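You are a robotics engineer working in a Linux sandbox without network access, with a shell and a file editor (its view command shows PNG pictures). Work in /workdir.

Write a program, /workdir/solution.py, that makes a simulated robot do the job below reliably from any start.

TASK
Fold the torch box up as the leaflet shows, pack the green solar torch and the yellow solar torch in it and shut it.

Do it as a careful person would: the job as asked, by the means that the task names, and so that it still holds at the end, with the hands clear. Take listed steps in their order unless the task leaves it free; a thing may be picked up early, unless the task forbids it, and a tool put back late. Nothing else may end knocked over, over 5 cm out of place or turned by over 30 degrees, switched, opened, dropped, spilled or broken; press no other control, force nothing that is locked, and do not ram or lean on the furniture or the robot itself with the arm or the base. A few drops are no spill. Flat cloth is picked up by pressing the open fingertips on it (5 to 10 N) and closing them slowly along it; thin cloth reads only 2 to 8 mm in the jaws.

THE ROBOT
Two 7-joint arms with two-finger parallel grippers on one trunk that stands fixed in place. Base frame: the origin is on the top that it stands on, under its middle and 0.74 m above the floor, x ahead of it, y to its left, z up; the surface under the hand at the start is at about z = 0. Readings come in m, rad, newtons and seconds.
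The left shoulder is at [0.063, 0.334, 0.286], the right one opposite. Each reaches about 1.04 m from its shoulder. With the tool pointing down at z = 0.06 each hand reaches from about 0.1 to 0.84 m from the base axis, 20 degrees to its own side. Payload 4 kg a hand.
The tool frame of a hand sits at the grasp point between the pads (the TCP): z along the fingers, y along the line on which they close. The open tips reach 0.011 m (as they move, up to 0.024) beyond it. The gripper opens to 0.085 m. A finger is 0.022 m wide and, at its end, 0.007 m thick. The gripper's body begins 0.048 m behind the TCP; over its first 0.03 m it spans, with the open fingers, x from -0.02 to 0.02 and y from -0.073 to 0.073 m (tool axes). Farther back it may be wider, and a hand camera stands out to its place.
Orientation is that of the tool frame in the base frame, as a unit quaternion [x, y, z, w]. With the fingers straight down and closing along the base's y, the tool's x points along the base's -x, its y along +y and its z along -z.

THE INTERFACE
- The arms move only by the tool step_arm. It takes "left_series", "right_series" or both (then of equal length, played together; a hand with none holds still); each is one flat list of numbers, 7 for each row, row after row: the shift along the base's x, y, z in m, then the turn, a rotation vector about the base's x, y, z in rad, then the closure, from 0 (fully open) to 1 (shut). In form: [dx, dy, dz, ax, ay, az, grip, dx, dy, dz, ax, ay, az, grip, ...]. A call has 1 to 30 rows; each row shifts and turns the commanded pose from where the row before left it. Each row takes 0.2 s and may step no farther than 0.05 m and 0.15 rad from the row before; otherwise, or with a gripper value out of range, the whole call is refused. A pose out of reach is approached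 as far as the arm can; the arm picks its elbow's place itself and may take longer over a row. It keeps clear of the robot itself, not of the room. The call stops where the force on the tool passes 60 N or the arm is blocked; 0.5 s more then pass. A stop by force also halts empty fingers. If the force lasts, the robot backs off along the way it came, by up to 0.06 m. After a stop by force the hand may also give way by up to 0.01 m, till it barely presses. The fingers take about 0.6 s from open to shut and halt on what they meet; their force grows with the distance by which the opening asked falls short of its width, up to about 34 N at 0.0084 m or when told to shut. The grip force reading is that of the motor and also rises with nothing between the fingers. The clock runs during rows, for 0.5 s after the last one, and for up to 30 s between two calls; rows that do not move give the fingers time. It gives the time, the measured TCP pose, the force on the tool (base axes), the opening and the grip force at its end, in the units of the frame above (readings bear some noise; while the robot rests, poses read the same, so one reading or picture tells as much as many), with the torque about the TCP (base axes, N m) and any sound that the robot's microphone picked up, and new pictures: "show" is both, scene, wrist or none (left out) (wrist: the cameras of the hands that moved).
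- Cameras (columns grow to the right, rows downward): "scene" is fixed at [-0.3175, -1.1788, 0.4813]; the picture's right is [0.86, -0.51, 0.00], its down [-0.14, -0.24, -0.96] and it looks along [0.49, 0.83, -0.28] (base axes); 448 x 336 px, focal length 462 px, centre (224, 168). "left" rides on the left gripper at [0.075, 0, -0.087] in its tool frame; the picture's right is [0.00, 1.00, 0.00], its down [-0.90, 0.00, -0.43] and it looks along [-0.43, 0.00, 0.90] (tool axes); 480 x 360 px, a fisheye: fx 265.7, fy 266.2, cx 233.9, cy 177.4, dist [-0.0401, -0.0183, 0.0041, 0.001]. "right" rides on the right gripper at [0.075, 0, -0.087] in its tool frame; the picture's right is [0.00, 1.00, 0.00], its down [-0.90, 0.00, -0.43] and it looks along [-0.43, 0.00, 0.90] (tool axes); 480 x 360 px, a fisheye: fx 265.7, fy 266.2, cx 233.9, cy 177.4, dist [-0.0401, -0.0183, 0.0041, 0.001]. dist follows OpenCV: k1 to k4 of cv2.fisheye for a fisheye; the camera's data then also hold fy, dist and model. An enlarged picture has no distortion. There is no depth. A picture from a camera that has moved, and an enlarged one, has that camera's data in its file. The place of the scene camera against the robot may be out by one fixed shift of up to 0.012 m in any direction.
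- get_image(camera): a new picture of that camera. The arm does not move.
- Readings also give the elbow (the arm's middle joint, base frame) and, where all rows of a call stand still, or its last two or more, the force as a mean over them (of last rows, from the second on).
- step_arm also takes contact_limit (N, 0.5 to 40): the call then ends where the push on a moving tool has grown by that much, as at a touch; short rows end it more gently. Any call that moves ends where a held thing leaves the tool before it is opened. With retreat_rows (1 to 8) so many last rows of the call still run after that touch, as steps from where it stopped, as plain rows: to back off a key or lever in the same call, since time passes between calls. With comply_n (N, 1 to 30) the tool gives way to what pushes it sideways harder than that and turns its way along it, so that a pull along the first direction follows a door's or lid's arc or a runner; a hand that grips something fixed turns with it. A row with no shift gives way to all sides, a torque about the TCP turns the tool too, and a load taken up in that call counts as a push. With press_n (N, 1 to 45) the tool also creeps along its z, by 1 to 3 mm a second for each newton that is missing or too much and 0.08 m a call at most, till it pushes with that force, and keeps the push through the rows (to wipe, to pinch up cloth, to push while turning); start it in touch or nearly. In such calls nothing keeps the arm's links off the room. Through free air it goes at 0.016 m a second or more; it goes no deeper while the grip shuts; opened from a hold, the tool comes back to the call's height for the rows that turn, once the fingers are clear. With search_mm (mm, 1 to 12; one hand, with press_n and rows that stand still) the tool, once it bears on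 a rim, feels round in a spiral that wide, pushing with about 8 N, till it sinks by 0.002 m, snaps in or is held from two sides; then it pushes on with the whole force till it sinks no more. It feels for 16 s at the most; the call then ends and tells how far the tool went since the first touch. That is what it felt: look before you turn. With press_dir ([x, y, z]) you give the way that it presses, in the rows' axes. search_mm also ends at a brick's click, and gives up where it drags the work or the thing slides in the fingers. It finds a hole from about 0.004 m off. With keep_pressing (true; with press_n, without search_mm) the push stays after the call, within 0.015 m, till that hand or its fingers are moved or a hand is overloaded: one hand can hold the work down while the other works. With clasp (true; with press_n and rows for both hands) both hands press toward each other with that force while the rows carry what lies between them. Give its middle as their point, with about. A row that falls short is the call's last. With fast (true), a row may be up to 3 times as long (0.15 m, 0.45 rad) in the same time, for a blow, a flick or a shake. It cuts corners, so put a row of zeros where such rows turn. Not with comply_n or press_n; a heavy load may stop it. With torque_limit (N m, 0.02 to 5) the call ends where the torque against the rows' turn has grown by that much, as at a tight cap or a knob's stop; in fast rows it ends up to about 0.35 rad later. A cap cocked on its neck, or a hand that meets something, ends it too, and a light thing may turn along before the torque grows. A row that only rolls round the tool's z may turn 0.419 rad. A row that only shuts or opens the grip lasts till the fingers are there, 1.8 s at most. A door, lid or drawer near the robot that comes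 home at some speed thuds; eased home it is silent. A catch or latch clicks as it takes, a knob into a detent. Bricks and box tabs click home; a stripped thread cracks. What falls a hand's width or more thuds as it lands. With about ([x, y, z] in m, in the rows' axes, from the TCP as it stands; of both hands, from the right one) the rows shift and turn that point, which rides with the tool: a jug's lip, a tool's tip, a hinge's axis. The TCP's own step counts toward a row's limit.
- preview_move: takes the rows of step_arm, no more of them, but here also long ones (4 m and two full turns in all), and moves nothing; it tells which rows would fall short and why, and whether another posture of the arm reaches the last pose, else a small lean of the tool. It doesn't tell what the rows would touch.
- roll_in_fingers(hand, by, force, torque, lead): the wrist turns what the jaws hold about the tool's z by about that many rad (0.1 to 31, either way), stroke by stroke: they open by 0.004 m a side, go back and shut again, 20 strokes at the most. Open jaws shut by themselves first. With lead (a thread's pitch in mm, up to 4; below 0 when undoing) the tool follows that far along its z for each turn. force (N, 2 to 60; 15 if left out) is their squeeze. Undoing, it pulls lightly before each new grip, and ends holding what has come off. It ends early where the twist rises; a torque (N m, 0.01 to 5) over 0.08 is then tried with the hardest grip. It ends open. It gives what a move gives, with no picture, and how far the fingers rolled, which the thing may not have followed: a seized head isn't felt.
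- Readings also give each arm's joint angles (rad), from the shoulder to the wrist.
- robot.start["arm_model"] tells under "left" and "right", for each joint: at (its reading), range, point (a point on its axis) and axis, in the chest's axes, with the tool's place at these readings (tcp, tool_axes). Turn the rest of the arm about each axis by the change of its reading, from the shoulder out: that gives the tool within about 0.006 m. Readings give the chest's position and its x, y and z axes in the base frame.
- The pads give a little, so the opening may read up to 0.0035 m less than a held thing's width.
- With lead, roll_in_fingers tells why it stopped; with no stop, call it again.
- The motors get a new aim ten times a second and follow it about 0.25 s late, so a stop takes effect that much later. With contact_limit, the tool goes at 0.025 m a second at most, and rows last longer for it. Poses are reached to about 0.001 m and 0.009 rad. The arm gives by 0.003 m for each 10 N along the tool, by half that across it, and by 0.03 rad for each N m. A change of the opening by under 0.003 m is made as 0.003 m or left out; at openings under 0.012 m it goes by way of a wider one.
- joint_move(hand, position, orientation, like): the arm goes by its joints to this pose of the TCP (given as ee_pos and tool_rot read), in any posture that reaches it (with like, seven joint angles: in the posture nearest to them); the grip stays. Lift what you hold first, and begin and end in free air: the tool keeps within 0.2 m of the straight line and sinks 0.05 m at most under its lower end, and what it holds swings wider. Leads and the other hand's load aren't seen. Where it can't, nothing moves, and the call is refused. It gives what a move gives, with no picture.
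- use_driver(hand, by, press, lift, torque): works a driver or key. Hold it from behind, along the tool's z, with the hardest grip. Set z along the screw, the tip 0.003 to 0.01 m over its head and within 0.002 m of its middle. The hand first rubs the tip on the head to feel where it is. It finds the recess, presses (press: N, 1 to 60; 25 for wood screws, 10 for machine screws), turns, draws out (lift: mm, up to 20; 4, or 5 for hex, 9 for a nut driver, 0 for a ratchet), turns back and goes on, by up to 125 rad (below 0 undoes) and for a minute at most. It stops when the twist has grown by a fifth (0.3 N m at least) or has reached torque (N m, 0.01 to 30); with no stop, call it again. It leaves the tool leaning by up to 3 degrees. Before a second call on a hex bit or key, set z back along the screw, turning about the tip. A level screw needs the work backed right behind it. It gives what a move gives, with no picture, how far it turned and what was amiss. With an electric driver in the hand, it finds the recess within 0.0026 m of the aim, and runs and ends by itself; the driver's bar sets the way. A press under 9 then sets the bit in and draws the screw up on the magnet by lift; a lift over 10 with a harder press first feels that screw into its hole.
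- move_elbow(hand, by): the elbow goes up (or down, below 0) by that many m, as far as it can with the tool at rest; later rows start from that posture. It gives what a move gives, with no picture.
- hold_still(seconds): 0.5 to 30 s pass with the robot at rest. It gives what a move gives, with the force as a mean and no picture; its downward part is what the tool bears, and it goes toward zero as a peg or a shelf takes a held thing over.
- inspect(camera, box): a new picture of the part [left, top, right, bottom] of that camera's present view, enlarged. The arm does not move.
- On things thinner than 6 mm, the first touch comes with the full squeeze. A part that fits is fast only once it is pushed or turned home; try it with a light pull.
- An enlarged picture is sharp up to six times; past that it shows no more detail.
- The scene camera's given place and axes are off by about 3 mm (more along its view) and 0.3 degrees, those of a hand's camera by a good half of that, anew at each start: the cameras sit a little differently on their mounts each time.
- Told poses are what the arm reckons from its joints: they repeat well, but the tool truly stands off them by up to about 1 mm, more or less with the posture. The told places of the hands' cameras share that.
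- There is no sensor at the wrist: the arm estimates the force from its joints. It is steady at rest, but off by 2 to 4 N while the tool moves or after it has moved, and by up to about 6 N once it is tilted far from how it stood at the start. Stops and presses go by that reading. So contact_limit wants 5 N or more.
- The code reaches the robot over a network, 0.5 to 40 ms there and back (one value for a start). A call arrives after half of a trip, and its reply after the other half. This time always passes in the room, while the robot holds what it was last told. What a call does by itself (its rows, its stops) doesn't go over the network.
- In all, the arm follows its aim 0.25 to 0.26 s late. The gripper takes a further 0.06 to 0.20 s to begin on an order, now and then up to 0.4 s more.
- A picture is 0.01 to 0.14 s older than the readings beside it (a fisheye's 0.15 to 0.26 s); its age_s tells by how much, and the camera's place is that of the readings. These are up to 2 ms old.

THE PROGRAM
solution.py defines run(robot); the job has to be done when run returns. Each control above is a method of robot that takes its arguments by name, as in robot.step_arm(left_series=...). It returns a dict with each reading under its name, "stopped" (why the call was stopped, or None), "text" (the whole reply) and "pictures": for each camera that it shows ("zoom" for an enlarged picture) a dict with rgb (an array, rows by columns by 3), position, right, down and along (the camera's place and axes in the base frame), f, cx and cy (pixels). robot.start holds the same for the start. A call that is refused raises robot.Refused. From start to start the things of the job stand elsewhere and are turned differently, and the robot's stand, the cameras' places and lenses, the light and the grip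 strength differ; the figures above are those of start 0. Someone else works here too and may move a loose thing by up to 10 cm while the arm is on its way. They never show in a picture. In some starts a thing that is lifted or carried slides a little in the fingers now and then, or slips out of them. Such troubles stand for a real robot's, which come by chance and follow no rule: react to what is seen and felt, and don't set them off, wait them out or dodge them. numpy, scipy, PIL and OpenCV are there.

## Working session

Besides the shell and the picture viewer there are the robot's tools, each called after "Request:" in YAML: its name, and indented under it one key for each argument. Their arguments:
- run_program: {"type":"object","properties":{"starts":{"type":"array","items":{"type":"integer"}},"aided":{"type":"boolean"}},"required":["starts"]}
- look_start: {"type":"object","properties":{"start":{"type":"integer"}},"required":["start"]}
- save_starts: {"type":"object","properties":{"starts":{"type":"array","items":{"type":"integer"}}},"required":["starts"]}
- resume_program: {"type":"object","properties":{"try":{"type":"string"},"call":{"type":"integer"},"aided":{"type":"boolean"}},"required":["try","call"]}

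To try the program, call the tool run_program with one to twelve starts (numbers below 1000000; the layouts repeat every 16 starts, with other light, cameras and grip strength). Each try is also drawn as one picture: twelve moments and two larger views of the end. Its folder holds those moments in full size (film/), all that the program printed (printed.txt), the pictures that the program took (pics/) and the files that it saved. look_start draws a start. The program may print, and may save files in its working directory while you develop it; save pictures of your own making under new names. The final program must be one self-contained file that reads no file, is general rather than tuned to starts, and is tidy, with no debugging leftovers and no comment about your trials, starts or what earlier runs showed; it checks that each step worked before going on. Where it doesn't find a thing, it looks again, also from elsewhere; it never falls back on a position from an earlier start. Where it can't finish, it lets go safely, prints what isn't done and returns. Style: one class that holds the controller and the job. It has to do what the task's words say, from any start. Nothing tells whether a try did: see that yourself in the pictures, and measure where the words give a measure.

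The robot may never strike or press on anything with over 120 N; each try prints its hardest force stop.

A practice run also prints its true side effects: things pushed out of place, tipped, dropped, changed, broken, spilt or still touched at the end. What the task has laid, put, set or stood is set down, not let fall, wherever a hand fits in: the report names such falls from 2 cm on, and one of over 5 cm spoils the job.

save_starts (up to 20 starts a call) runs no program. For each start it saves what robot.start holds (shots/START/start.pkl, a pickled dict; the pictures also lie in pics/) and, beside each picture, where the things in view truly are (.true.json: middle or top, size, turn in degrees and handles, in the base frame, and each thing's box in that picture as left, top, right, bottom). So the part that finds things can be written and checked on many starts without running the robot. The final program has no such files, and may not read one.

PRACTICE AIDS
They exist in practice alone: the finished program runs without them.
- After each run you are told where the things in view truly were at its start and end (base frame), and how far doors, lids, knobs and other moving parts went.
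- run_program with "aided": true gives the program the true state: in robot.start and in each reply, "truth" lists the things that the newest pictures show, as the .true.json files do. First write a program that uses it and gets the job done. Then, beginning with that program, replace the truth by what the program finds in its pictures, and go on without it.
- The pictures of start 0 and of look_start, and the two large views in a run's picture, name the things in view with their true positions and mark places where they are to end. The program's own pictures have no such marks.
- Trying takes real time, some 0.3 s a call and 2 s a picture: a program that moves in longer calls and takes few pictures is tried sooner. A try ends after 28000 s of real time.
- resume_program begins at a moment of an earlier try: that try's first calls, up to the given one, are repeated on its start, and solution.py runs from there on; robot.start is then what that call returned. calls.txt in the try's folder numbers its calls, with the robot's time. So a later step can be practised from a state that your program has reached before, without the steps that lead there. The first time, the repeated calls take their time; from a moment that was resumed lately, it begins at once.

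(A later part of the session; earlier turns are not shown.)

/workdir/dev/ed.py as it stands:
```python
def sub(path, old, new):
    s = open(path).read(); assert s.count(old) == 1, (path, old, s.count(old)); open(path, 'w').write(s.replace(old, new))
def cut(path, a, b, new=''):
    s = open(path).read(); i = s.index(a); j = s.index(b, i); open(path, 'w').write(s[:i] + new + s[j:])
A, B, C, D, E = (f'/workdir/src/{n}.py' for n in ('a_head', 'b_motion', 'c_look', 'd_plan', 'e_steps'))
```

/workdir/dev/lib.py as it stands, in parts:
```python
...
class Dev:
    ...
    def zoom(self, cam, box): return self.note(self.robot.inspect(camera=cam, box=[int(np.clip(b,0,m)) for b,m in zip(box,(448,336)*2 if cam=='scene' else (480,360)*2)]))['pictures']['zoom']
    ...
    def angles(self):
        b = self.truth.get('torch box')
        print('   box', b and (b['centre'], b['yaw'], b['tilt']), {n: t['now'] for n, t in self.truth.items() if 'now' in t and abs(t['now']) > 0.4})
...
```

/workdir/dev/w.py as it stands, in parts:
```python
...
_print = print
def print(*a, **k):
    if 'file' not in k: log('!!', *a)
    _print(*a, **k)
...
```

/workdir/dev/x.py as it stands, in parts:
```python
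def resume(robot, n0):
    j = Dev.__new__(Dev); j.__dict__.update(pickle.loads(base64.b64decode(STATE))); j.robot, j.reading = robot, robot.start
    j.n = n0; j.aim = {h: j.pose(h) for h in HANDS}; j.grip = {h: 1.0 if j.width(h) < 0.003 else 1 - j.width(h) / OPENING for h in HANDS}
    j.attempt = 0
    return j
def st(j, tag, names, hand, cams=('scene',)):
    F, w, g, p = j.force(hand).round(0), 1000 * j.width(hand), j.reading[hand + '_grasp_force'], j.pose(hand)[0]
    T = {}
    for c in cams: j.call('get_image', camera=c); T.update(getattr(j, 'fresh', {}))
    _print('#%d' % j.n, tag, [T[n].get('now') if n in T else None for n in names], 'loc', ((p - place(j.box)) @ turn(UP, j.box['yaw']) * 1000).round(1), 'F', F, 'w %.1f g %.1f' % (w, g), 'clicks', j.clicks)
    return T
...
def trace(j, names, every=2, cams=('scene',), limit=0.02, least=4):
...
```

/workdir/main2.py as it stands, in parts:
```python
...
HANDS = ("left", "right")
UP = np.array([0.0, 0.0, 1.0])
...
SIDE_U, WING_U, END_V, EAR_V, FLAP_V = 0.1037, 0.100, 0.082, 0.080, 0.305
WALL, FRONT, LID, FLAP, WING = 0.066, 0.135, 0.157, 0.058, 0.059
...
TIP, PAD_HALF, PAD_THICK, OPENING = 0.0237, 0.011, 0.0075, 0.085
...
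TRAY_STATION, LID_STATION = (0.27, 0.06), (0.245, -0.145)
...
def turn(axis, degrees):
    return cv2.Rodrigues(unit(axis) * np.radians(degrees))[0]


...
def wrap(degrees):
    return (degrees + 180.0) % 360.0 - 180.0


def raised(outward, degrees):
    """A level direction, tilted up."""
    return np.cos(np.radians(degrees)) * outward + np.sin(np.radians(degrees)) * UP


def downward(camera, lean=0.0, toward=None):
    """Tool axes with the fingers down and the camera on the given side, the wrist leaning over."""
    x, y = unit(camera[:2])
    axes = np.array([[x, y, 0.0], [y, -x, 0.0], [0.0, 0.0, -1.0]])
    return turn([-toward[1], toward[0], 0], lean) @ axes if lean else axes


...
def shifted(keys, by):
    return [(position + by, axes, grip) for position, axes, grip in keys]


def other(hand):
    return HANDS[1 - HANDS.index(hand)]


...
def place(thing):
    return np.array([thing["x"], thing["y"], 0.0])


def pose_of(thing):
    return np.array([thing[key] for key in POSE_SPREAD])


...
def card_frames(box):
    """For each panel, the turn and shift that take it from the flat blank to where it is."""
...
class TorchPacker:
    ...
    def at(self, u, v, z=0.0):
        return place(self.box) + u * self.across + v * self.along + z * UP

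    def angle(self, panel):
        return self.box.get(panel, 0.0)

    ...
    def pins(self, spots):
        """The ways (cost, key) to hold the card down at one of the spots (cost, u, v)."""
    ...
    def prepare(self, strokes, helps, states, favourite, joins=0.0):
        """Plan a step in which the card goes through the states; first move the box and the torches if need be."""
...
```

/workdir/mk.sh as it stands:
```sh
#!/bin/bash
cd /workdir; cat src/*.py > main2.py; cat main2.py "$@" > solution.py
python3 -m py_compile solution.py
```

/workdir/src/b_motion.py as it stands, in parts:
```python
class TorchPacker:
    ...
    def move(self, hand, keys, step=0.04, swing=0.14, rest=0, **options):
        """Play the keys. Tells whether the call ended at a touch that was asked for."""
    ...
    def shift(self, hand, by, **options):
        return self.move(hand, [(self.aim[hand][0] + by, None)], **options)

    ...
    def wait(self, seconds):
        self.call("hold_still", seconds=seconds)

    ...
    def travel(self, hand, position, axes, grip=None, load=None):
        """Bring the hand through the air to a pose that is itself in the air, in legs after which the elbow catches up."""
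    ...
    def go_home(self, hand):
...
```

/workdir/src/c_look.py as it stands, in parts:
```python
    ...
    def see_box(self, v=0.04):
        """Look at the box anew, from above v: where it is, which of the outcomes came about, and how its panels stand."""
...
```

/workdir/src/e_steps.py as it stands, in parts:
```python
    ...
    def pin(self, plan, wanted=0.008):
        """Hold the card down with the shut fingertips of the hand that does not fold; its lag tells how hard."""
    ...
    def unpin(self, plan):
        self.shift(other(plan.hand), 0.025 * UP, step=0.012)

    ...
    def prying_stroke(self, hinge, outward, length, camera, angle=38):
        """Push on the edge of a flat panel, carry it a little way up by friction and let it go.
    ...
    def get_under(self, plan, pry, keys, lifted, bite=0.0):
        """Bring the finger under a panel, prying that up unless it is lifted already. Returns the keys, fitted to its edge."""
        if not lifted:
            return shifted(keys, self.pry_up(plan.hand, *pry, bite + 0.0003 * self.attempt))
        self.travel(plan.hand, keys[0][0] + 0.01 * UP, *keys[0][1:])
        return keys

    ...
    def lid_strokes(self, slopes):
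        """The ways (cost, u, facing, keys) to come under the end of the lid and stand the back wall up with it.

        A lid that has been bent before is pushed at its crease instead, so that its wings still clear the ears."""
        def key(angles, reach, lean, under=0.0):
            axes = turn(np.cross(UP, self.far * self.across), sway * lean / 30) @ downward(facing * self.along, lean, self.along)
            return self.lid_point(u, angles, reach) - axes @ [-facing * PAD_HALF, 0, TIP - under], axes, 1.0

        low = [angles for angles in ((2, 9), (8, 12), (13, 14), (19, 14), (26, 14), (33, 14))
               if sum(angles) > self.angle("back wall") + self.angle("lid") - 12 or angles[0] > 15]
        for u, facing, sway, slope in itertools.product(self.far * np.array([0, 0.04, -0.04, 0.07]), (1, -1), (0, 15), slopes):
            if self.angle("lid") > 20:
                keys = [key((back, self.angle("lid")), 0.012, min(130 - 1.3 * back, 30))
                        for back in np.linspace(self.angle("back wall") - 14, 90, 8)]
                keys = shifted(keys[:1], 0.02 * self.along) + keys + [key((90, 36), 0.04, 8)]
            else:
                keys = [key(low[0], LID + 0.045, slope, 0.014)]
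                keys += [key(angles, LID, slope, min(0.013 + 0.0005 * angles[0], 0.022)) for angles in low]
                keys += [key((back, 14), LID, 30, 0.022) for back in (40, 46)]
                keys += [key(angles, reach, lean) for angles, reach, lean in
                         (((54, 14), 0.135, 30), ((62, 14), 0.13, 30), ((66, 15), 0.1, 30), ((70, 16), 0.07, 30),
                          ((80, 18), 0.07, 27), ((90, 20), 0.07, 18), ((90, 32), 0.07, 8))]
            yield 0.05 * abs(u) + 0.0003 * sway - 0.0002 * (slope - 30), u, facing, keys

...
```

View /workdir/runs/093_start190/film.png

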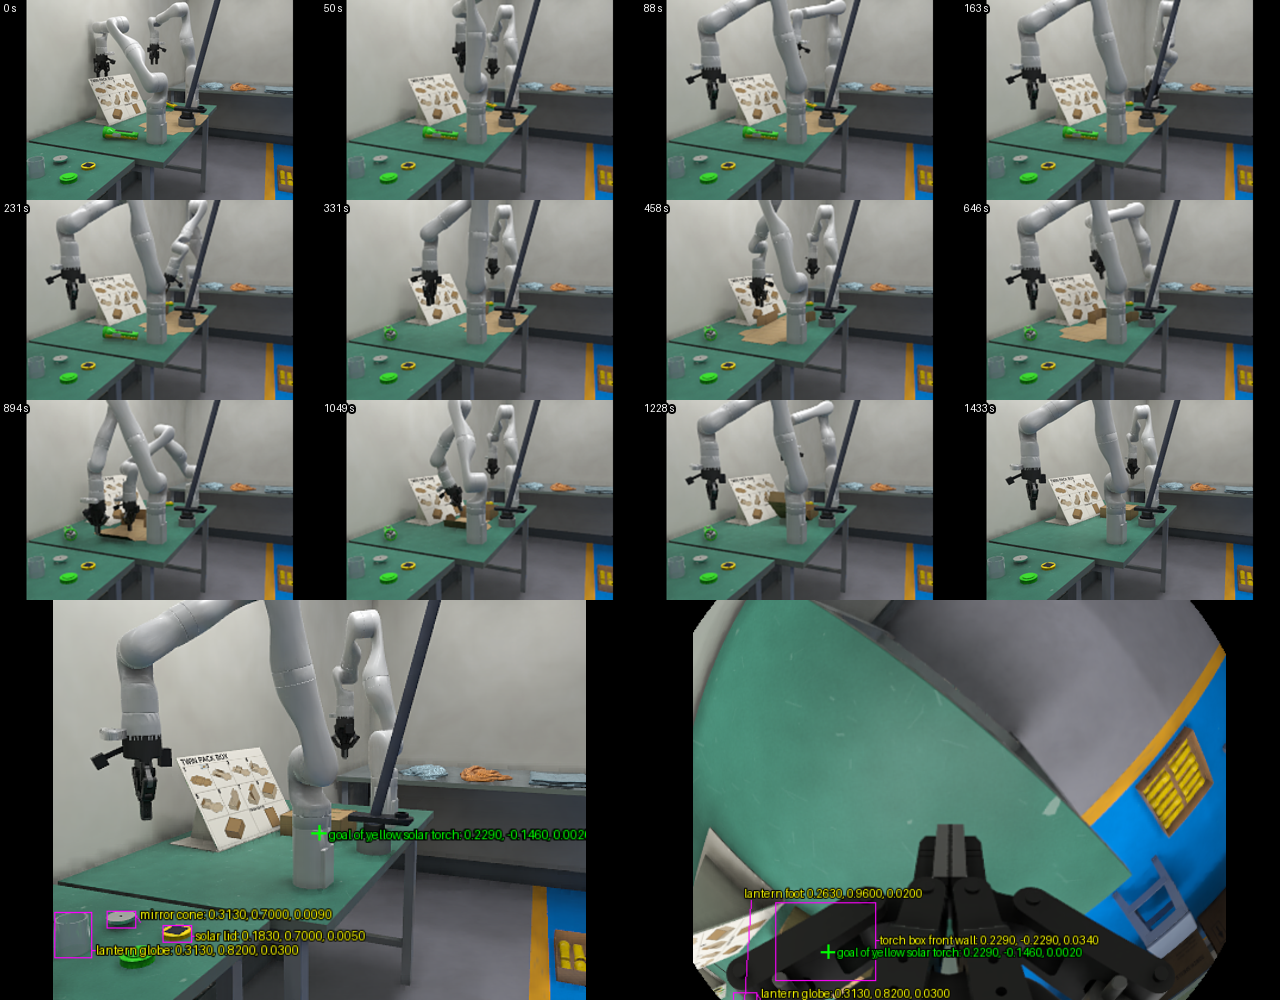

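```bash
cd /workdir; python3 - <<'E'
from PIL import Image
import glob
fs=sorted(glob.glob('runs/005_start3/pics/*zoom.png'))
print(fs,[Image.open(f).size for f in fs])
ims=[Image.open(f).convert('RGB') for f in fs]
w,h=400,330
M=Image.new('RGB',(w*4,h*((len(ims)+3)//4)))
for i,im in enumerate(ims):
    im=im.copy(); im.thumbnail((w,h)); M.paste(im,(w*(i%4),h*(i//4)))
M.save('a.png')
E
```

```text
['runs/005_start3/pics/003_zoom.png', 'runs/005_start3/pics/004_zoom.png', 'runs/005_start3/pics/005_zoom.png', 'runs/005_start3/pics/006_zoom.png', 'runs/005_start3/pics/007_zoom.png', 'runs/005_start3/pics/008_zoom.png', 'runs/005_start3/pics/009_zoom.png', 'runs/005_start3/pics/010_zoom.png'] [(480, 480), (480, 480), (480, 480), (480, 480), (480, 480), (480, 480), (480, 480), (480, 480)]
```

View /workdir/a.png

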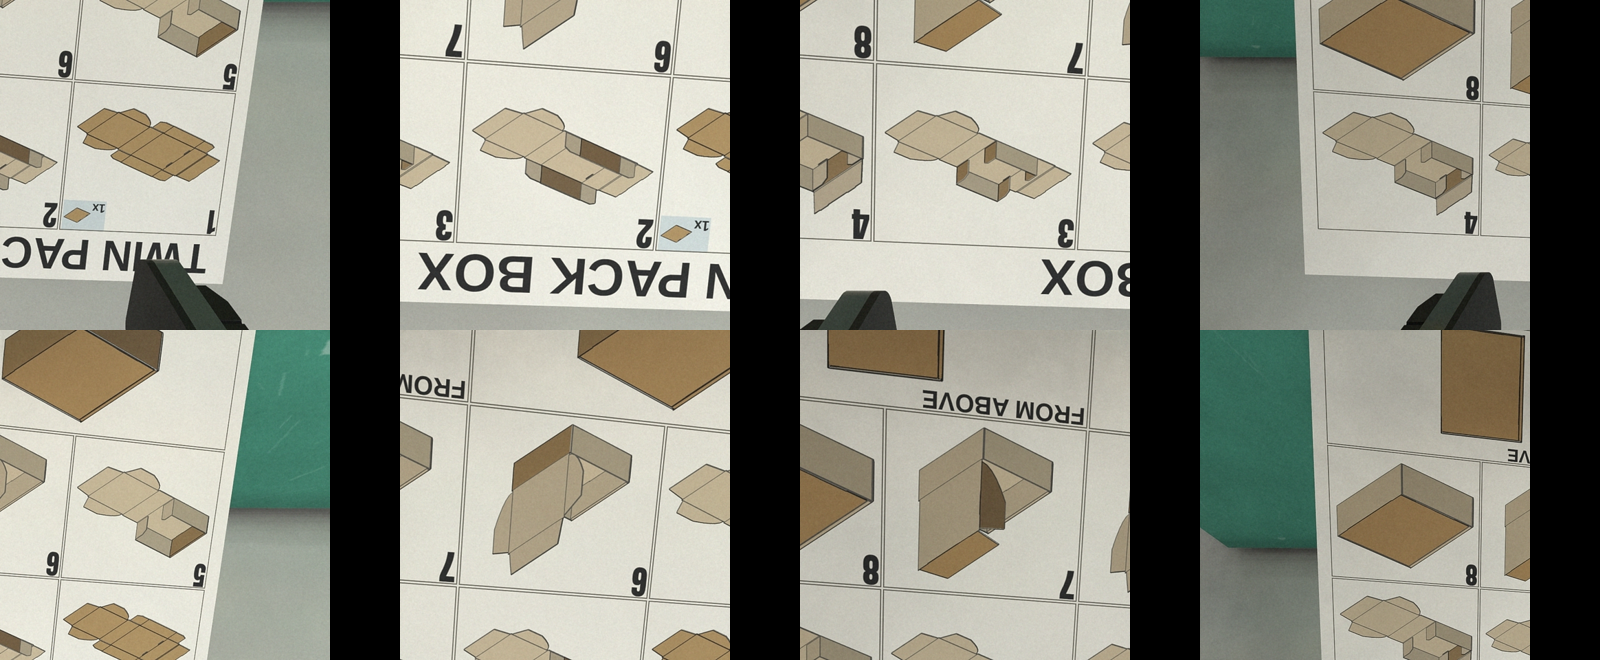

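```bash
cd /workdir; cp -r src dev/src_v7; cp main2.py dev/main_v7.py; cat res.sh; cat dev/x.py; cat runs/093_start190/log.txt | cut -c1-200; cat dev/sim.py
```

```text
#!/bin/bash
# res.sh RUN CALL [extra.py]: build a solution that resumes from the saved state
python3 -c "
import base64;print('STATE = %r'%base64.b64encode(open('/workdir/runs/$1/state_$2.pkl','rb').read()).decode())" > /tmp/state.py
/workdir/mk.sh dev/w.py /tmp/state.py "${@:3}"
def resume(robot, n0):
    j = Dev.__new__(Dev); j.__dict__.update(pickle.loads(base64.b64decode(STATE))); j.robot, j.reading = robot, robot.start
    j.n = n0; j.aim = {h: j.pose(h) for h in HANDS}; j.grip = {h: 1.0 if j.width(h) < 0.003 else 1 - j.width(h) / OPENING for h in HANDS}
    j.attempt = 0
    return j
def st(j, tag, names, hand, cams=('scene',)):
    F, w, g, p = j.force(hand).round(0), 1000 * j.width(hand), j.reading[hand + '_grasp_force'], j.pose(hand)[0]
    T = {}
    for c in cams: j.call('get_image', camera=c); T.update(getattr(j, 'fresh', {}))
    _print('#%d' % j.n, tag, [T[n].get('now') if n in T else None for n in names], 'loc', ((p - place(j.box)) @ turn(UP, j.box['yaw']) * 1000).round(1), 'F', F, 'w %.1f g %.1f' % (w, g), 'clicks', j.clicks)
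    return T
def true_box(j, cam='scene'):
    j.call('get_image', camera=cam); b = j.fresh['torch box']
    j.box.update(x=b['centre'][0], y=b['centre'][1], yaw=b['yaw'])
    for p in panels():
        if p in j.fresh and 'now' in j.fresh[p]: j.box[p] = j.fresh[p]['now']
def trace(j, names, every=2, cams=('scene',), limit=0.02, least=4):
    move = j.move
    def traced(hand, keys, step=0.04, **k):
        if len(keys) < least or step > limit: return move(hand, keys, step=step, **k)
        for i in range(0, len(keys), every):
            r = move(hand, keys[i:i + every], step=step, **k); T = st(j, 'k%d' % (i + every - 1), names, hand, cams)
            b = T.get('torch box')
            if b:
                d = ((np.array(b['centre']) - place(j.box)) @ turn(UP, j.box['yaw']) * 1000).round()
                if np.linalg.norm(d[:2]) > 2.5 or b.get('tilt'): _print('       box', d, round(wrap(b['yaw'] - j.box['yaw'])), b.get('tilt'))
            if r: return r
        return False
    j.move = traced
#45 survey (0.096,-0.156,-0.3)  table [   0.288   -0.049 -180.   ] torches [array([ 0.235,  0.357, 15.   ]), array([  0.266,  -0.432, -31.1  ])] leaflet [ 0.41   0.189  0.351 -0.227]
6-45 find the blank and the torches:  tries 1 t=88
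  #52 grasp right w=42.2 [ 0.255 -0.425  0.029] None
  #69 see1 (0.095,-0.156,-0.2)  ag 0.982 st 0.000 F4
   [71] twisted right [-0.339, -0.496, -2.19] -> [-0.834, -0.356, -2.85] [ 0.036 -0.096  0.12 ]
   [73] twisted right [-0.796, -0.433, -2.791] -> [-0.796, -0.433, -2.791] [ 0.036 -0.096  0.097]
   [90] pry 1.1/-1.9 2.4 3.9 4.1
   [105] twisted right [-0.908, -0.229, -2.162] -> [-1.237, -0.164, -2.555] [ 0.187 -0.098  0.151]
   [106] twisted right [-1.663, 0.127, -2.196] -> [-1.663, 0.127, -2.196] [ 0.286 -0.236  0.183]
   [108] twisted right [-2.11, 0.168, -1.752] -> [-2.112, 0.166, -1.756] [ 0.295 -0.429  0.202]
  #118 see1 (0.096,-0.156,-0.2) rs=92/None rfe=-29/None rbe=-27/None ag 0.979 st 0.000 F27
45-118 raise the right side: l28 tries 1 t=255
  #129 grasp left w=42.2 [0.223 0.355 0.029] None
  #152 see1 (0.095,-0.156,-0.2)  ag 0.982 st 0.000 F4
  #174 see1 (0.226,0.059,0.0)  ag 0.980 st 0.000 F3
   [195] pry -0.3/-2.0 1.3 2.8 3.8
  #209 see1 (0.226,0.058,-0.3) ls=93/None lfe=-30/None lbe=-32/None ag 0.980 st 0.000 F28
118-209 raise the left side: r23 tries 1 t=438
  #236 see1 (0.230,0.051,3.7) rs=90/None rfe=-27/None rbe=87/None ag 0.978 st 0.000 F3
209-236 fold the right back ear in: l30 tries 1 t=497
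  #254 see1 (0.224,0.030,0.1) rbe=85/None ag 0.977 st 0.021 F3
  #278 see1 (0.220,0.023,-3.8) ls=89/None lbe=87/None ag 0.981 st 0.000 F3
236-278 fold the left back ear in: r25 tries 1 t=604
  #293 see1 (0.224,0.028,-7.1) rfe=87/None ag 0.979 st 0.000 F3
278-293 fold the right front ear in: r30 tries 1 t=647
  #316 see1 (0.241,0.030,0.3)  ag 0.979 st 0.000 F2
  #331 see1 (0.235,0.036,3.6) lfe=87/None ag 0.979 st 0.000 F4
293-331 fold the left front ear in: l22 tries 1 t=742
  #346 see1 (0.255,0.060,0.2)  ag 0.979 st 0.000 F3
   [364] pry 0.5/-1.6 2.0 3.5 -0.7
   [375] heard: click, click
  #386 see1 (0.254,0.060,0.1) fw=90/None wt=90/None iw=90/None rs=88/None ag 0.984 st 0.000 F23
331-386 roll the front wall into its slots: r21 tries 1 t=865
   [394] pin 10N lean 0
   [403] pry 2.5/-1.6 2.8 4.3 4.4
  #412 see1 (0.253,0.059,0.2) flap=55/None ag 0.982 st 0.000 F12
386-412 crease the flap: l30 tries 1 t=919
   [430] pry 2.6/-1.9 2.6 4.1 4.1
  #441 see1 (0.253,0.060,0.0) rw=93/None ag 0.982 st 0.000 F13
412-441 crease the right wing: l30 tries 1 t=985
  #467 see1 (0.230,-0.146,-0.2)  ag 0.978 st 0.000 F3
   [491] pry 1.3/-1.9 2.2 3.9 4.6
  #505 see1 (0.229,-0.146,-0.2) lw=94/None ag 0.979 st 0.000 F21
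441-505 crease the left wing: r26 tries 1 t=1122
  #555 see1 (0.229,-0.146,-0.1) bw=31/None lid=9/None rw=89/None ag 0.989 st 0.000 F15
505-555 raise the back wall: l19 tries 1 t=1229
  #566 grasp left w=42.2 [0.511 0.411 0.029] None
  #583 see1 (0.229,-0.147,0.1)  ag 0.971 st 0.000 F3
555-583 pack the first torch: r24 tries 1 t=1286
  #598 grasp right w=42.2 [ 0.311 -0.45   0.029] None
   [609] stop: stopped in row 3 (right hand): the force on the tool changed by as much as was asked; the commanded pose now l
  #614 see1 (0.228,-0.146,-0.0)  ag 0.959 st 0.000 F4
583-614 pack the second torch:  tries 1 t=1335
  #641 see1 (0.229,-0.146,-0.5) bw=89/None lid=92/None flap=88/None ag 0.987 st 0.000 F3
614-641 shut the lid: r24 tries 1 t=1421
!! The box is folded, packed and shut.
"""kinematic dry run of the whole job: python3 dev/sim.py 0 1 2 ..."""
import pickle, sys, time
sys.path.insert(0,'/workdir')
import main2 as M
from main2 import *
np.set_printoptions(precision=3, suppress=True, linewidth=200)
M.settle=lambda views,kind,shape,starts,*a: dict(starts[0])
M.fit_torch=lambda v,t:dict(t); M.slide_in_fingers=lambda *a:np.zeros(3); M.has_moved=lambda *a:False; M.agreement=lambda *a:(1,1e5); M.overlap=M.strays=lambda *a:0; M.fit_card=lambda v,b,*a:(b,None)
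W=pickle.load(open('/workdir/dev/worlds.pkl','rb'))
class Sim(TorchPacker):
    verbose=0
    def __init__(s,n,change=None):
        class R: start=pickle.load(open(f'/workdir/shots/{n}/start.pkl','rb'))
        super().__init__(R); s.reading=dict(s.reading); w=pickle.loads(pickle.dumps(W[n])); s.log=[]; s.t=0; s.low=1; s.n=n
        for h in HANDS:
            p=R.start['pictures'][h]; pos,ax=s.pose(h)
            s.camera[h]=dict(position=(p['position']-pos)@ax,axes=ax.T@np.column_stack([p['right'],p['down'],p['along']]),centre=np.array([p['cx'],p['cy']]),focal=np.array([p['f'],p['fy']]),dist=list(p['dist']))
            s.put(h,*s.home(h)); s.aim[h]=s.pose(h); s.grip[h]=1.0
        s.box,s.torches=w['box'],w['torches']
        tab={0:(0.293,-0.15),3:(0.293,-0.05),14:(0.293,-0.05),7:(-0.04,-0.2),4:(0.013,0.145),1:(0.012,-0.2),5:(0.013,-0.15),2:(0.013,-0.2),6:(0.013,-0.15),8:(-0.14,0.094)}.get(n,(0.06,-0.2))
        s.table=dict(x=tab[0],y=tab[1],yaw=0)
        s.set_leaflet(w['leaflet'] or (dict(x=-0.176,y=0.094,yaw=90) if n==8 else dict(x=s.table['x']-0.1,y=s.table['y']-0.06,yaw=90)))
        if change: change(s)
    def set_leaflet(s,l):
        f=leaflet_faces(l); s.leaflet=cKDTree(covering(f,12)); s.footprint=specks(f[0][::2]*[1,1,0])
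    def put(s,h,p,a,g):
        s.reading.update({h+'_ee_pos':p,h+'_tool_rot':Rotation.from_matrix(a).as_quat(),h+'_grip_width':max((1-g)*OPENING,0.04*isinstance(s.holding[h],tuple)),h+'_elbow':s.posture(h,p,a)[0],h+'_ft_force':[0,0,15],h+'_joint angles':[0]*7})
    def call(s,name,**a):
        if name=='step_arm':
            for h in HANDS:
                for r in np.reshape(a.get(h+'_series',[]),(-1,7)):
                    assert np.linalg.norm(r[:3])<=0.05 and np.linalg.norm(r[3:6])<=0.15
                    p,ax=s.pose(h); k=(p+r[:3],Rotation.from_rotvec(r[3:6]).as_matrix()@ax,r[6]); s.put(h,*k); s.t+=0.2
                    f,sl=s.shape(h,[k]); s.low=min(s.low,sl[0],gap(f[0],s.standing(other(h))))
            s.t+=0.5
        return dict(stopped=None,text='')
    def view(s,h): return dict(hand=h,axes=s.pose(h)[1]@s.camera[h]['axes'])
    def see_torches(s): pass
    def pin(s,plan,*a): h=other(plan.hand); s.approach(h,plan.pin,1.0); s.lower(h,plan.pin[:2])
    def pry_up(s,h,approach,lift,release,bite):
        s.travel(h,approach[0][0]+0.01*UP,*approach[0][1:]); s.move(h,approach+lift+release); return np.zeros(3)
    def push(s,k,h,p): super().push(k,h,p); s.log.append('PUSH'+h[0]+'(%.3f,%.3f,%.0f)'%(s.box['x'],s.box['y'],wrap(s.box['yaw'])))
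    def drag(s,k,h,*a): super().drag(k,h,*a); s.log.append('DRAG'+h[0]+'(%.3f,%.3f,%.0f)'%(s.box['x'],s.box['y'],wrap(s.box['yaw'])))
    def carry(s,t,plan,fl): super().carry(t,plan,fl); s.log.append('%s%s(%.2f,%.2f)%d/%d:%.0f'%('PACK' if fl else 'PARK',plan.hand[0],t['x'],t['y'],*plan.stroke[0][1:],plan.room*1000))
    def prepare(s,*a,**k):
        p=super().prepare(*a,**k); s.log.append('%s%.0f'%(p.hand[0].upper(),p.room*1000)); return p
    def go(s):
        t=time.time()
        try:
            for st in s.steps():
                t0=time.time(); s.low=1
                st[2]()
                if not st[1]() and ('side' in st[0] or 'pack' in st[0]): st[2]()
                if s.verbose: print(st[0],s.log,'%.0fs'%(time.time()-t0),flush=True); s.log=[]
                if s.low<0.003: s.log.append('LOW%.0f'%(s.low*1000))
                if time.time()-t0>15: s.log.append('[%.0fs]'%(time.time()-t0))
        except Trouble as e: s.log.append('TROUBLE %s: %s'%(st[0],e))
        print(s.n,' '.join(s.log),'| sim %.0f s cpu %.0f s'%(s.t,time.time()-t),flush=True)
if __name__=='__main__':
    Sim.verbose='v' in sys.argv
    for n in sys.argv[1:]:
        if n!='v': Sim(int(n)).go()
```

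```bash
cd /workdir; cat > /tmp/e.py <<'E'
def run(robot):
    j = resume(robot, 555)
    names = ['back wall', 'lid', 'flap']
    def rep(tag, h):
        T = st(j, tag, names, h, ('scene', other(h)))
        b = T.get('torch box')
        if b: _print('     box', ((np.array(b['centre']) - place(j.box)) @ turn(UP, j.box['yaw']) * 1000).round(1), round(wrap(b['yaw'] - j.box['yaw']),1), b.get('tilt'))
    for h in HANDS: j.go_home(h)
    j.travel('left', j.at(0, 0.42, 0.25), downward(j.along, 25, j.along))
    h = 'right'
    axes = downward(j.across)
    def key(back, lid): 
        ax, o = card_frames({**j.box, 'back wall': back, 'lid': lid})['lid']
        return o + ax @ [0, 0.19, 0.001] + TIP * UP, axes, 1.0
    b, l = j.angle('back wall'), j.angle('lid')
    j.travel(h, key(b, l)[0] + 0.04 * UP, axes, 1.0)
    rep('hover', h)
    for part in (1, .75, .5, .25, 0):
        j.move(h, [key(b * part, l * part)], step=0.01); rep('part %.2f' % part, h)
    j.shift(h, -0.006 * UP, step=0.004); rep('pressed', h); j.wait(20); rep('waited', h)
    for part in (0, .25, .5, .75, 1):
        j.move(h, [key(b * part, l * part)], step=0.01); rep('part %.2f' % part, h)
    j.shift(h, 0.04 * UP); j.wait(3); rep('off', h)
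E
./res.sh 093_start190 555 dev/x.py /tmp/e.py
```

```text
(no output)
```

Request:
resume_program:
  try: "runs/093_start190"
  call: 555
  aided: true

```text
start 190: the program ran to its end; ended at 1289 s after 53 calls; force stops 0; side effects: none; picture: runs/094_start190/film.png
truly, at the start (base frame, m): torch box middle [0.096, -0.156, 0.001], turned 0.0 degrees; green solar torch middle [0.235, 0.358, 0.024], turned -76.0 degrees; torch box inside top [0.096, -0.155, 0.002], turned 0.0 degrees; yellow solar torch middle [0.267, -0.432, 0.024], turned -123.0 degrees; box leaflet middle [0.475, -0.033, 0.133], turned -98.0 degrees; torch box right back ear middle [0.233, -0.048, 0.001], turned to 0.0 degrees (shut 90.0, open 0.0); torch box right front ear middle [0.232, -0.266, 0.001], turned to -0.0 degrees (shut 90.0, open 0.0)
truly, at the end (base frame, m): torch box middle [0.229, -0.136, 0.038], turned 0.0 degrees; green solar torch middle [0.501, 0.419, 0.024], turned 45.0 degrees; torch box inside top [0.229, -0.135, 0.038], turned 0.0 degrees; torch box lid middle [0.229, 0.082, 0.003], turned to 1.7 degrees (shut 90.0, open 0.0); torch box back wall middle [0.229, -0.03, 0.001], turned to 26.7 degrees (shut 90.0, open 0.0); torch box right back ear middle [0.303, -0.049, 0.031], turned to 87.4 degrees (shut 90.0, open 0.0); torch box left back ear middle [0.154, -0.049, 0.031], turned to 87.3 degrees (shut 90.0, open 0.0); torch box right lid wing middle [0.329, 0.085, 0.029], turned to 90.2 degrees (shut 90.0, open 0.0); torch box left lid wing middle [0.13, 0.085, 0.029], turned to 93.7 degrees (shut 90.0, open 0.0); torch box lid flap middle [0.228, 0.175, 0.03], turned to 55.9 degrees (shut 90.0, open 0.0); torch box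 right side middle [0.333, -0.121, 0.067], turned to 89.1 degrees (shut 90.0, open 0.0); torch box left side middle [0.125, -0.122, 0.067], turned to 89.1 degrees (shut 90.0, open 0.0); torch box wall top middle [0.229, -0.178, 0.133], turned to 86.6 degrees (shut 90.0, open 0.0); torch box inner wall middle [0.229, -0.19, 0.103], turned to 92.7 degrees (shut 90.0, open 0.0); torch box front wall middle [0.229, -0.195, 0.105], turned to 89.6 degrees (shut 90.0, open 0.0); torch box right front ear middle [0.304, -0.193, 0.103], turned to 89.6 degrees (shut 90.0, open 0.0)
truly, parts that move: torch box right back ear turns from 90 (shut) to 0 (open) degrees: 0 at the start, -52.9 to 149.4 on the way, 87.4 at the end; torch box right front ear turns from 90 (shut) to 0 (open) degrees: -0 at the start, -52.9 to 150.7 on the way, 89.6 at the end; torch box right lid wing turns from 90 (shut) to 0 (open) degrees: 0 at the start, 0 to 157.1 on the way, 90.2 at the end; torch box right side turns from 90 (shut) to 0 (open) degrees: -0 at the start, -0 to 156.3 on the way, 89.1 at the end; torch box inner wall turns from 90 (shut) to 0 (open) degrees: -0 at the start, -0.2 to 107.3 on the way, 92.7 at the end; torch box wall top turns from 90 (shut) to 0 (open) degrees: -0 at the start, -0 to 100.8 on the way, 86.6 at the end; torch box lid flap turns from 90 (shut) to 0 (open) degrees: -0 at the start, -0 to 98.3 on the way, 55.9 at the end; torch box lid turns from 90 (shut) to 0 (open) degrees: 0 at the start, -1.6 to 19.4 on the way, 1.7 at the end
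#568 hover [33.8, 6.4, 55.9] loc [  0.4 169.3 127.2] F [ 2. -1.  1.] w 0.0 g 29.9 clicks 2
     box [ 0.4 -0.4  1. ] 0.1 0
#571 part 1.00 [30.7, 6.0, 55.9] loc [ -0.  169.5  86.2] F [-1. -1.  1.] w 0.0 g 29.6 clicks 2
     box [ 0.4 -0.4  1. ] 0.1 0
#574 part 0.75 [26.1, 5.5, 55.9] loc [  0.9 178.3  72.7] F [-1. -1.  0.] w 0.0 g 30.2 clicks 2
     box [0.4 0.6 6. ] 0.1 3
#577 part 0.50 [25.8, 5.5, 55.9] loc [  0.8 184.4  57.6] F [-1. -2.  2.] w 0.0 g 29.7 clicks 2
     box [ 0.4  1.6 17. ] 0.1 12
#580 part 0.25 [26.7, 4.2, 55.9] loc [  0.7 187.6  42.1] F [ 0. -1.  2.] w 0.0 g 29.0 clicks 2
     box [ 0.4  8.6 38. ] 0.1 27
#583 part 0.00 [26.7, 0.2, 55.9] loc [  0.4 189.5  26.1] F [-0. -1.  1.] w 0.0 g 27.2 clicks 2
     box [ 0.4  9.6 38. ] 0.1 27
#586 pressed [26.7, 0.2, 55.9] loc [  0.6 189.1  25.8] F [-2. -4. 14.] w 0.0 g 27.0 clicks 2
     box [ 0.4  9.6 38. ] 0.1 27
#589 waited [26.7, 0.1, 55.9] loc [  0.7 189.3  25.8] F [-1. -4. 14.] w 0.0 g 27.1 clicks 2
     box [ 0.4  9.6 38. ] 0.1 27
#592 part 0.00 [26.7, 0.0, 55.9] loc [  0.7 189.3  26.1] F [ 0. -2.  1.] w 0.0 g 26.8 clicks 2
     box [ 0.4  9.6 38. ] 0.1 27
#595 part 0.25 [26.7, 1.7, 55.9] loc [  1.  187.7  41.9] F [ 0. -1.  0.] w 0.0 g 30.0 clicks 2
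     box [ 0.4  9.6 38. ] 0.1 27
#598 part 0.50 [26.7, 1.7, 55.9] loc [  0.1 184.3  57.4] F [-0. -1. -0.] w 0.0 g 29.4 clicks 2
     box [ 0.4  9.6 38. ] 0.1 27
#601 part 0.75 [26.7, 1.7, 55.9] loc [  0.2 177.7  73.1] F [-0. -0. -2.] w 0.0 g 29.3 clicks 2
     box [ 0.4  9.6 38. ] 0.1 27
#604 part 1.00 [26.7, 1.7, 55.9] loc [  0.4 169.2  86. ] F [-0.  0. -2.] w 0.0 g 29.7 clicks 2
     box [ 0.4  9.6 38. ] 0.1 27
#608 off [26.7, 1.7, 55.9] loc [  0.9 169.7 126.6] F [-1. -2. -1.] w 0.0 g 29.6 clicks 2
     box [ 0.4  9.6 38. ] 0.1 27
```

```bash
cd /workdir
cat > /tmp/p.py <<'E'
from ed import *
cut(E, '''        low = [angles for angles in ((2, 9)''', '''            yield 0.05 * abs(u) + 0.0003 * sway''', '''        if self.angle("flap") > 40:
            low = [(angles, LID, min(0.013 + 0.0005 * angles[0], 0.022)) for angles in ((2, 9), (8, 12), (13, 14), (19, 14), (26, 14))]
        else:
            low = [((0, 0, 20), FLAP, 0.016), ((0, 3, 25), FLAP, 0.019), ((3, 8, 25), FLAP, 0.022), ((8, 12, 25), FLAP, 0.026),
                   ((14, 14, 25), FLAP, 0.032), ((22, 14, 22), FLAP, 0.04)]
        low = [stage for stage in low if sum(stage[0][:2]) > self.angle("back wall") + self.angle("lid") - 12 or stage[0][0] > 15]
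        for u, facing, sway, slope in itertools.product(self.far * np.array([0, 0.04, -0.04, 0.07]), (1, -1), (0, 15), slopes):
            if self.angle("lid") > 20:
                keys = [key((back, self.angle("lid")), 0.012, min(130 - 1.3 * back, 30))
                        for back in np.linspace(self.angle("back wall") - 14, 90, 8)]
                keys = shifted(keys[:1], 0.02 * self.along) + keys + [key((90, 36), 0.04, 8)]
            else:
                keys = [key(angles, reach, slope, under) for angles, reach, under in low + [((33, 14), LID, 0.022)]]
                keys = shifted(keys[:1], 0.04 * raised(self.along, sum(low[0][0][:2]))) + keys
                keys += [key((back, 14), LID, 30, 0.022) for back in (40, 46)]
                keys += [key(angles, reach, lean) for angles, reach, lean in
                         (((54, 14), 0.135, 30), ((62, 14), 0.13, 30), ((66, 15), 0.1, 30), ((70, 16), 0.07, 30),
                          ((80, 18), 0.07, 27), ((90, 20), 0.07, 18), ((90, 32), 0.07, 8))]
''')
E
cp src/e_steps.py /tmp/e_old.py; PYTHONPATH=dev python3 /tmp/p.py
cat > /tmp/e.py <<'E'
def crease_back_wall(self):
    def strokes():
        found = []
        for cost, u, facing, upright in self.lid_strokes([30]):
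            pry = self.prying_stroke(self.at(u, FLAP_V), self.along, FLAP, facing * self.along)
            found += [(cost, sum(pry, []) + upright[:-1], (pry, upright[:-1]))] if pry else []
        return found
    spots = [(0.0, u, v) for u in (0, -0.04, 0.04) for v in (-0.005, -0.02, -0.035, -0.05)]
    states = [{"back wall": a, "lid": 14, "flap": 20} for a in range(0, 91, 15)] + [{"back wall": 90, "lid": 22, "flap": 20}]
    plan = self.prepare(strokes, lambda: self.pins(spots), states, LID_STATION)
    hand, (pry, upright) = plan.hand, plan.stroke
    _print(hand, 'camera', (upright[0][1][:, 0] @ self.along).round(2), pose_of(self.box))
    self.pin(plan)
    self.outcomes = [{"back wall": back, "lid": lid, "flap": 18} for back, lid in ((25, 5), (0, 0), (12, 1), (40, 8))]
    trace(self, ['back wall', 'lid', 'flap'], 1, ('scene', hand), least=3)
    keys = self.get_under(plan, pry, upright, self.angle("flap") > 14)
    self.move(hand, keys, step=0.012, swing=0.1)
    del self.move
    self.wait(3)
    self.move(hand, keys[:-14:-1], step=0.025)
    self.shift(hand, 0.05 * self.along)
    self.unpin(plan)
    self.see_box()
def run(robot):
    j = resume(robot, 386)
    crease_back_wall(j)
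    st(j, 'end', ['back wall', 'lid', 'flap'], 'left', ('scene', 'left', 'right')); _print(j.box)
E
./res.sh 093_start190 386 dev/x.py /tmp/e.py
```

```text
(no output)
```

Request:
resume_program:
  try: "runs/093_start190"
  call: 386
  aided: true

```text
start 190: the program crashed; ended at 970 s after 78 calls; force stops 0; side effects: twin box is still touched; twin box lid is still touched; picture: runs/095_start190/film.png
truly, at the start (base frame, m): torch box middle [0.096, -0.156, 0.001], turned 0.0 degrees; green solar torch middle [0.235, 0.358, 0.024], turned -76.0 degrees; torch box inside top [0.096, -0.155, 0.002], turned 0.0 degrees; yellow solar torch middle [0.267, -0.432, 0.024], turned -123.0 degrees; box leaflet middle [0.475, -0.033, 0.133], turned -98.0 degrees; torch box right back ear middle [0.233, -0.048, 0.001], turned to 0.0 degrees (shut 90.0, open 0.0); torch box right front ear middle [0.232, -0.266, 0.001], turned to -0.0 degrees (shut 90.0, open 0.0)
truly, at the end (base frame, m): torch box middle [0.185, -0.025, 0.001], turned -12.0 degrees; green solar torch middle [0.501, 0.419, 0.024], turned 45.0 degrees; yellow solar torch middle [0.32, -0.44, 0.024], turned -45.0 degrees; torch box inner wall middle [0.168, -0.1, 0.035], turned to 92.8 degrees (shut 90.0, open 0.0); torch box front wall middle [0.167, -0.105, 0.034], turned to 89.6 degrees (shut 90.0, open 0.0); torch box wall top middle [0.168, -0.103, 0.067], turned to 86.5 degrees (shut 90.0, open 0.0); torch box lid flap middle [0.194, 0.018, 0.17], turned to -15.7 degrees (shut 90.0, open 0.0); torch box right lid wing middle [0.328, 0.043, 0.082], turned to 0.7 degrees (shut 90.0, open 0.0); torch box right side middle [0.286, -0.047, 0.034], turned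 to 89.3 degrees (shut 90.0, open 0.0); torch box lid middle [0.206, 0.073, 0.079], turned to 113.1 degrees (shut 90.0, open 0.0); torch box left side middle [0.083, -0.003, 0.034], turned to 89.1 degrees (shut 90.0, open 0.0); torch box right back ear middle [0.275, 0.039, 0.034], turned to 86.0 degrees (shut 90.0, open 0.0); torch box left back ear middle [0.129, 0.072, 0.034], turned to 84.2 degrees (shut 90.0, open 0.0); torch box back wall middle [0.209, 0.087, 0.008], turned to 13.1 degrees (shut 90.0, open 0.0); torch box left lid wing middle [0.083, 0.097, 0.083], turned to 0.4 degrees (shut 90.0, open 0.0); box leaflet middle [0.475, -0.033, 0.133], turned -98.0 degrees
truly, parts that move: torch box right back ear turns from 90 (shut) to 0 (open) degrees: 0 at the start, -52.9 to 149.4 on the way, 86 at the end; torch box right front ear turns from 90 (shut) to 0 (open) degrees: -0 at the start, -52.9 to 150.7 on the way, 89.6 at the end; torch box right lid wing turns from 90 (shut) to 0 (open) degrees: 0 at the start, 0 to 0.7 on the way, 0.7 at the end; torch box right side turns from 90 (shut) to 0 (open) degrees: -0 at the start, -0 to 156.3 on the way, 89.3 at the end; torch box inner wall turns from 90 (shut) to 0 (open) degrees: -0 at the start, -0.2 to 107.3 on the way, 92.8 at the end; torch box wall top turns from 90 (shut) to 0 (open) degrees: -0 at the start, -0 to 100.8 on the way, 86.5 at the end; torch box lid flap turns from 90 (shut) to 0 (open) degrees: -0 at the start, -15.7 to 34.5 on the way, -15.7 at the end; torch box lid turns from 90 (shut) to 0 (open) degrees: 0 at the start, -0.1 to 113.1 on the way, 113.1 at the end
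left camera 0.87 [  0.185  -0.025 -12.366]
#428 k0 [0.1, -0.0, 0.1] loc [ 70.3 375.3  24.1] F [2. 6. 4.] w 0.0 g 26.4 clicks 2
#431 k1 [0.1, 0.7, 0.1] loc [ 70.4 375.3  26.8] F [ 2.  5. -0.] w 0.0 g 26.9 clicks 2
#434 k2 [0.2, 1.8, 0.3] loc [ 70.4 375.1  31.4] F [ 3.  5. -0.] w 0.0 g 27.0 clicks 2
#437 k3 [0.2, 2.5, 1.7] loc [ 70.4 374.8  35.4] F [ 3.  7. -0.] w 0.0 g 26.5 clicks 2
#440 k4 [0.0, 1.5, 10.1] loc [ 70.4 373.9  39.9] F [3. 8. 0.] w 0.0 g 26.7 clicks 2
#443 k5 [0.1, -0.0, 20.6] loc [ 70.6 371.5  44.5] F [3. 6. 1.] w 0.0 g 27.4 clicks 2
#446 k6 [0.1, -0.0, 25.2] loc [ 70.7 369.7  49.1] F [3. 7. 2.] w 0.0 g 26.7 clicks 2
#449 k7 [0.1, -0.0, 30.3] loc [ 70.6 367.   53.6] F [3. 8. 3.] w 0.0 g 26.9 clicks 2
#452 k8 [0.1, -0.1, 34.4] loc [ 70.7 364.9  57.1] F [4. 9. 4.] w 0.0 g 26.6 clicks 2
#456 k0 [0.1, -0.0, 14.6] loc [ 69.8 372.8  65.9] F [ 1. -2. -0.] w 0.0 g 30.1 clicks 2
#459 k1 [0.1, -0.0, 14.6] loc [ 69.9 380.7  53.4] F [ 2. -2.  2.] w 0.0 g 29.9 clicks 2
#462 k2 [0.1, -0.0, 14.6] loc [ 70.1 385.9  39.3] F [ 1. -2.  2.] w 0.0 g 29.4 clicks 2
Traceback (most recent call last):
  File "solution.py", line 1837, in run
    crease_back_wall(j)
    ~~~~~~~~~~~~~~~~^^^
  File "solution.py", line 1829, in crease_back_wall
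    del self.move
        ^^^^^^^^^
AttributeError: 'Dev' object has no attribute 'move'
```

```bash
cd /workdir; cat > /tmp/p.py <<'E'
from ed import *
cut(E, '''        if self.angle("flap") > 40:''', '''        low = [stage for''', '''        if self.angle("flap") > 40:
            low = [(angles, LID, 30, min(0.013 + 0.0005 * angles[0], 0.022)) for angles in ((2, 9), (8, 12), (13, 14), (19, 14), (26, 14))]
        else:
            low = [((0, 0, 18), FLAP, 0, 0.016), ((0, 0, 28), FLAP, 10, 0.018), ((1, 3, 30), FLAP, 22, 0.02), ((3, 8, 28), FLAP, 30, 0.023),
                   ((8, 12, 26), FLAP, 30, 0.027), ((14, 14, 25), FLAP, 30, 0.032), ((22, 14, 22), FLAP, 30, 0.04)]
''')
sub(E, '''key(angles, reach, slope, under) for angles, reach, under in low + [((33, 14), LID, 0.022)]]''', '''key(angles, reach, min(lean, slope), under) for angles, reach, lean, under in low + [((33, 14), LID, 30, 0.022)]]''')
E
PYTHONPATH=dev python3 /tmp/p.py
python3 - <<'E'
s=open('/tmp/e.py').read()
a="    trace(self, ['back wall', 'lid', 'flap'], 1, ('scene', hand), least=3)\n"
b='''    keys = self.get_under(plan, pry, upright, self.angle("flap") > 14)\n'''
s=s.replace(a+b,b+a)
open('/tmp/e.py','w').write(s)
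E
./res.sh 093_start190 386 dev/x.py /tmp/e.py
```

```text
(no output)
```

Request:
resume_program:
  try: "runs/093_start190"
  call: 386
  aided: true

```text
start 190: the program ran to its end; ended at 1006 s after 110 calls; force stops 0; side effects: none; picture: runs/096_start190/film.png
truly, at the start (base frame, m): torch box middle [0.096, -0.156, 0.001], turned 0.0 degrees; green solar torch middle [0.235, 0.358, 0.024], turned -76.0 degrees; torch box inside top [0.096, -0.155, 0.002], turned 0.0 degrees; yellow solar torch middle [0.267, -0.432, 0.024], turned -123.0 degrees; box leaflet middle [0.475, -0.033, 0.133], turned -98.0 degrees; torch box right back ear middle [0.233, -0.048, 0.001], turned to 0.0 degrees (shut 90.0, open 0.0); torch box right front ear middle [0.232, -0.266, 0.001], turned to -0.0 degrees (shut 90.0, open 0.0)
truly, at the end (base frame, m): torch box middle [0.185, -0.024, 0.001], turned -12.0 degrees; green solar torch middle [0.501, 0.419, 0.024], turned 45.0 degrees; torch box inside top [0.185, -0.023, 0.002], turned -12.0 degrees; yellow solar torch middle [0.32, -0.44, 0.024], turned -45.0 degrees; mirror cone middle [0.313, 0.7, 0.009], turned -90.0 degrees; torch box wall top middle [0.168, -0.102, 0.067], turned to 86.6 degrees (shut 90.0, open 0.0); solar lid middle [0.183, 0.7, 0.005], turned -90.0 degrees; torch box lid flap middle [0.24, 0.226, 0.154], turned to -18.4 degrees (shut 90.0, open 0.0); torch box right back ear middle [0.275, 0.04, 0.034], turned to 86.0 degrees (shut 90.0, open 0.0); torch box right side middle [0.287, -0.046, 0.034], turned to 89.2 degrees (shut 90.0, open 0.0); torch box lid middle [0.226, 0.162, 0.07], turned to 54.2 degrees (shut 90.0, open 0.0); lantern globe middle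 [0.313, 0.82, 0.03], turned -90.0 degrees; torch box right lid wing middle [0.349, 0.137, 0.074], turned to 0.7 degrees (shut 90.0, open 0.0); torch box inner wall middle [0.168, -0.1, 0.035], turned to 92.8 degrees (shut 90.0, open 0.0); torch box left back ear middle [0.13, 0.073, 0.034], turned to 84.2 degrees (shut 90.0, open 0.0); torch box left side middle [0.083, -0.002, 0.034], turned to 89.1 degrees (shut 90.0, open 0.0)
truly, parts that move: torch box right back ear turns from 90 (shut) to 0 (open) degrees: 0 at the start, 0 to 86 on the way, 86 at the end; torch box right front ear turns from 90 (shut) to 0 (open) degrees: -0 at the start, -0 to 89.6 on the way, 89.6 at the end; torch box wall top turns from 90 (shut) to 0 (open) degrees: 86.7 at the start, 86.6 to 86.7 on the way, 86.6 at the end; torch box right side turns from 90 (shut) to 0 (open) degrees: 89.1 at the start, 89.1 to 89.3 on the way, 89.2 at the end; torch box inner wall turns from 90 (shut) to 0 (open) degrees: 92.7 at the start, 92.7 to 92.8 on the way, 92.8 at the end; torch box left back ear turns from 90 (shut) to 0 (open) degrees: 84.2 at the start, 84.2 to 84.2 on the way, 84.2 at the end; torch box left side turns from 90 (shut) to 0 (open) degrees: 89.1 at the start, 89.1 to 89.1 on the way, 89.1 at the end; torch box back wall turns from 90 (shut) to 0 (open) degrees: 0.1 at the start, -0.2 to 20.4 on the way, 2.8 at the end
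left camera 1.0 [  0.186  -0.024 -12.24 ]
#433 k0 [0.1, -0.1, 15.1] loc [ 70.1 412.2  25.8] F [ 0. -3.  1.] w 0.0 g 29.9 clicks 2
#436 k1 [0.1, -0.1, 15.1] loc [ 70.1 372.9  26.1] F [1. 2. 1.] w 0.0 g 27.2 clicks 2
#439 k2 [0.1, -0.0, 25.8] loc [ 70.6 370.8  32.5] F [2. 3. 1.] w 0.0 g 26.9 clicks 2
#442 k3 [0.2, 3.5, 31.0] loc [ 69.6 365.7  44.7] F [ 1.  1. -0.] w 0.0 g 27.2 clicks 2
#445 k4 [5.5, 6.1, 24.2] loc [ 69.5 358.1  65.3] F [-0. -2. -0.] w 0.0 g 26.6 clicks 2
#448 k5 [10.0, 10.4, 22.9] loc [ 69.6 344.6  96.6] F [ 0.  1. -1.] w 0.0 g 26.8 clicks 2
#451 k6 [14.2, 13.9, 24.2] loc [ 69.4 326.1 123.9] F [-0.  1. -1.] w 0.0 g 26.4 clicks 2
#454 k7 [20.4, 15.3, 24.1] loc [ 69.5 303.8 148. ] F [1. 3. 0.] w 0.0 g 26.8 clicks 2
#457 k8 [-0.2, 55.6, 4.9] loc [ 69.9 269.6 161.9] F [-3. 31. 42.] w 0.0 g 26.8 clicks 2
#460 k9 [0.1, 76.9, -44.5] loc [ 69.6 236.2 166.6] F [-0.  2.  1.] w 0.0 g 26.5 clicks 2
#463 k10 [0.1, 79.5, -30.5] loc [ 69.6 218.1 180.8] F [ 0.  1. -0.] w 0.0 g 26.9 clicks 2
#466 k11 [10.4, 72.7, -18.5] loc [ 69.9 193.6 195.1] F [-0. -0. -1.] w 0.0 g 26.8 clicks 2
#469 k12 [15.3, 76.3, -18.5] loc [ 69.4 166.7 200.9] F [ 1.  1. -1.] w 0.0 g 27.1 clicks 2
#472 k13 [9.2, 89.3, -18.4] loc [ 69.6 147.  175.8] F [1. 0. 1.] w 0.0 g 29.5 clicks 2
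#475 k14 [10.3, 96.8, -18.4] loc [ 69.  132.2 148.1] F [1. 1. 1.] w 0.0 g 26.9 clicks 2
#478 k15 [14.4, 103.3, -18.4] loc [ 69.3 105.1 152.8] F [1. 0. 0.] w 0.0 g 30.0 clicks 2
#481 k16 [13.1, 114.0, -18.4] loc [ 70.1  76.4 152.9] F [-0.  2. -0.] w 0.0 g 27.6 clicks 2
#496 end [None, 54.2, -18.4] loc [-19.5 655.9 219.7] F [ 1. -2.  2.] w 0.0 g 29.3 clicks 2
{'x': np.float64(0.183401863795296), 'y': np.float64(-0.024465222116435415), 'yaw': np.float64(-12.388517056126682), 'right side': np.float64(88.76412164963041), 'right front ear': np.float64(86.21730094211341), 'right back ear': np.float64(85.39860436150272), 'left side': np.float64(89.67794346685695), 'left front ear': np.float64(86.24326862008368), 'left back ear': np.float64(85.53260978787706), 'front wall': np.float64(90.40545930862196), 'wall top': 90.0, 'inner wall': 90.0, 'back wall': np.float64(19.802992079898775), 'lid': np.float64(4.747619008177066), 'flap': np.float64(18.352532930202706)}
```

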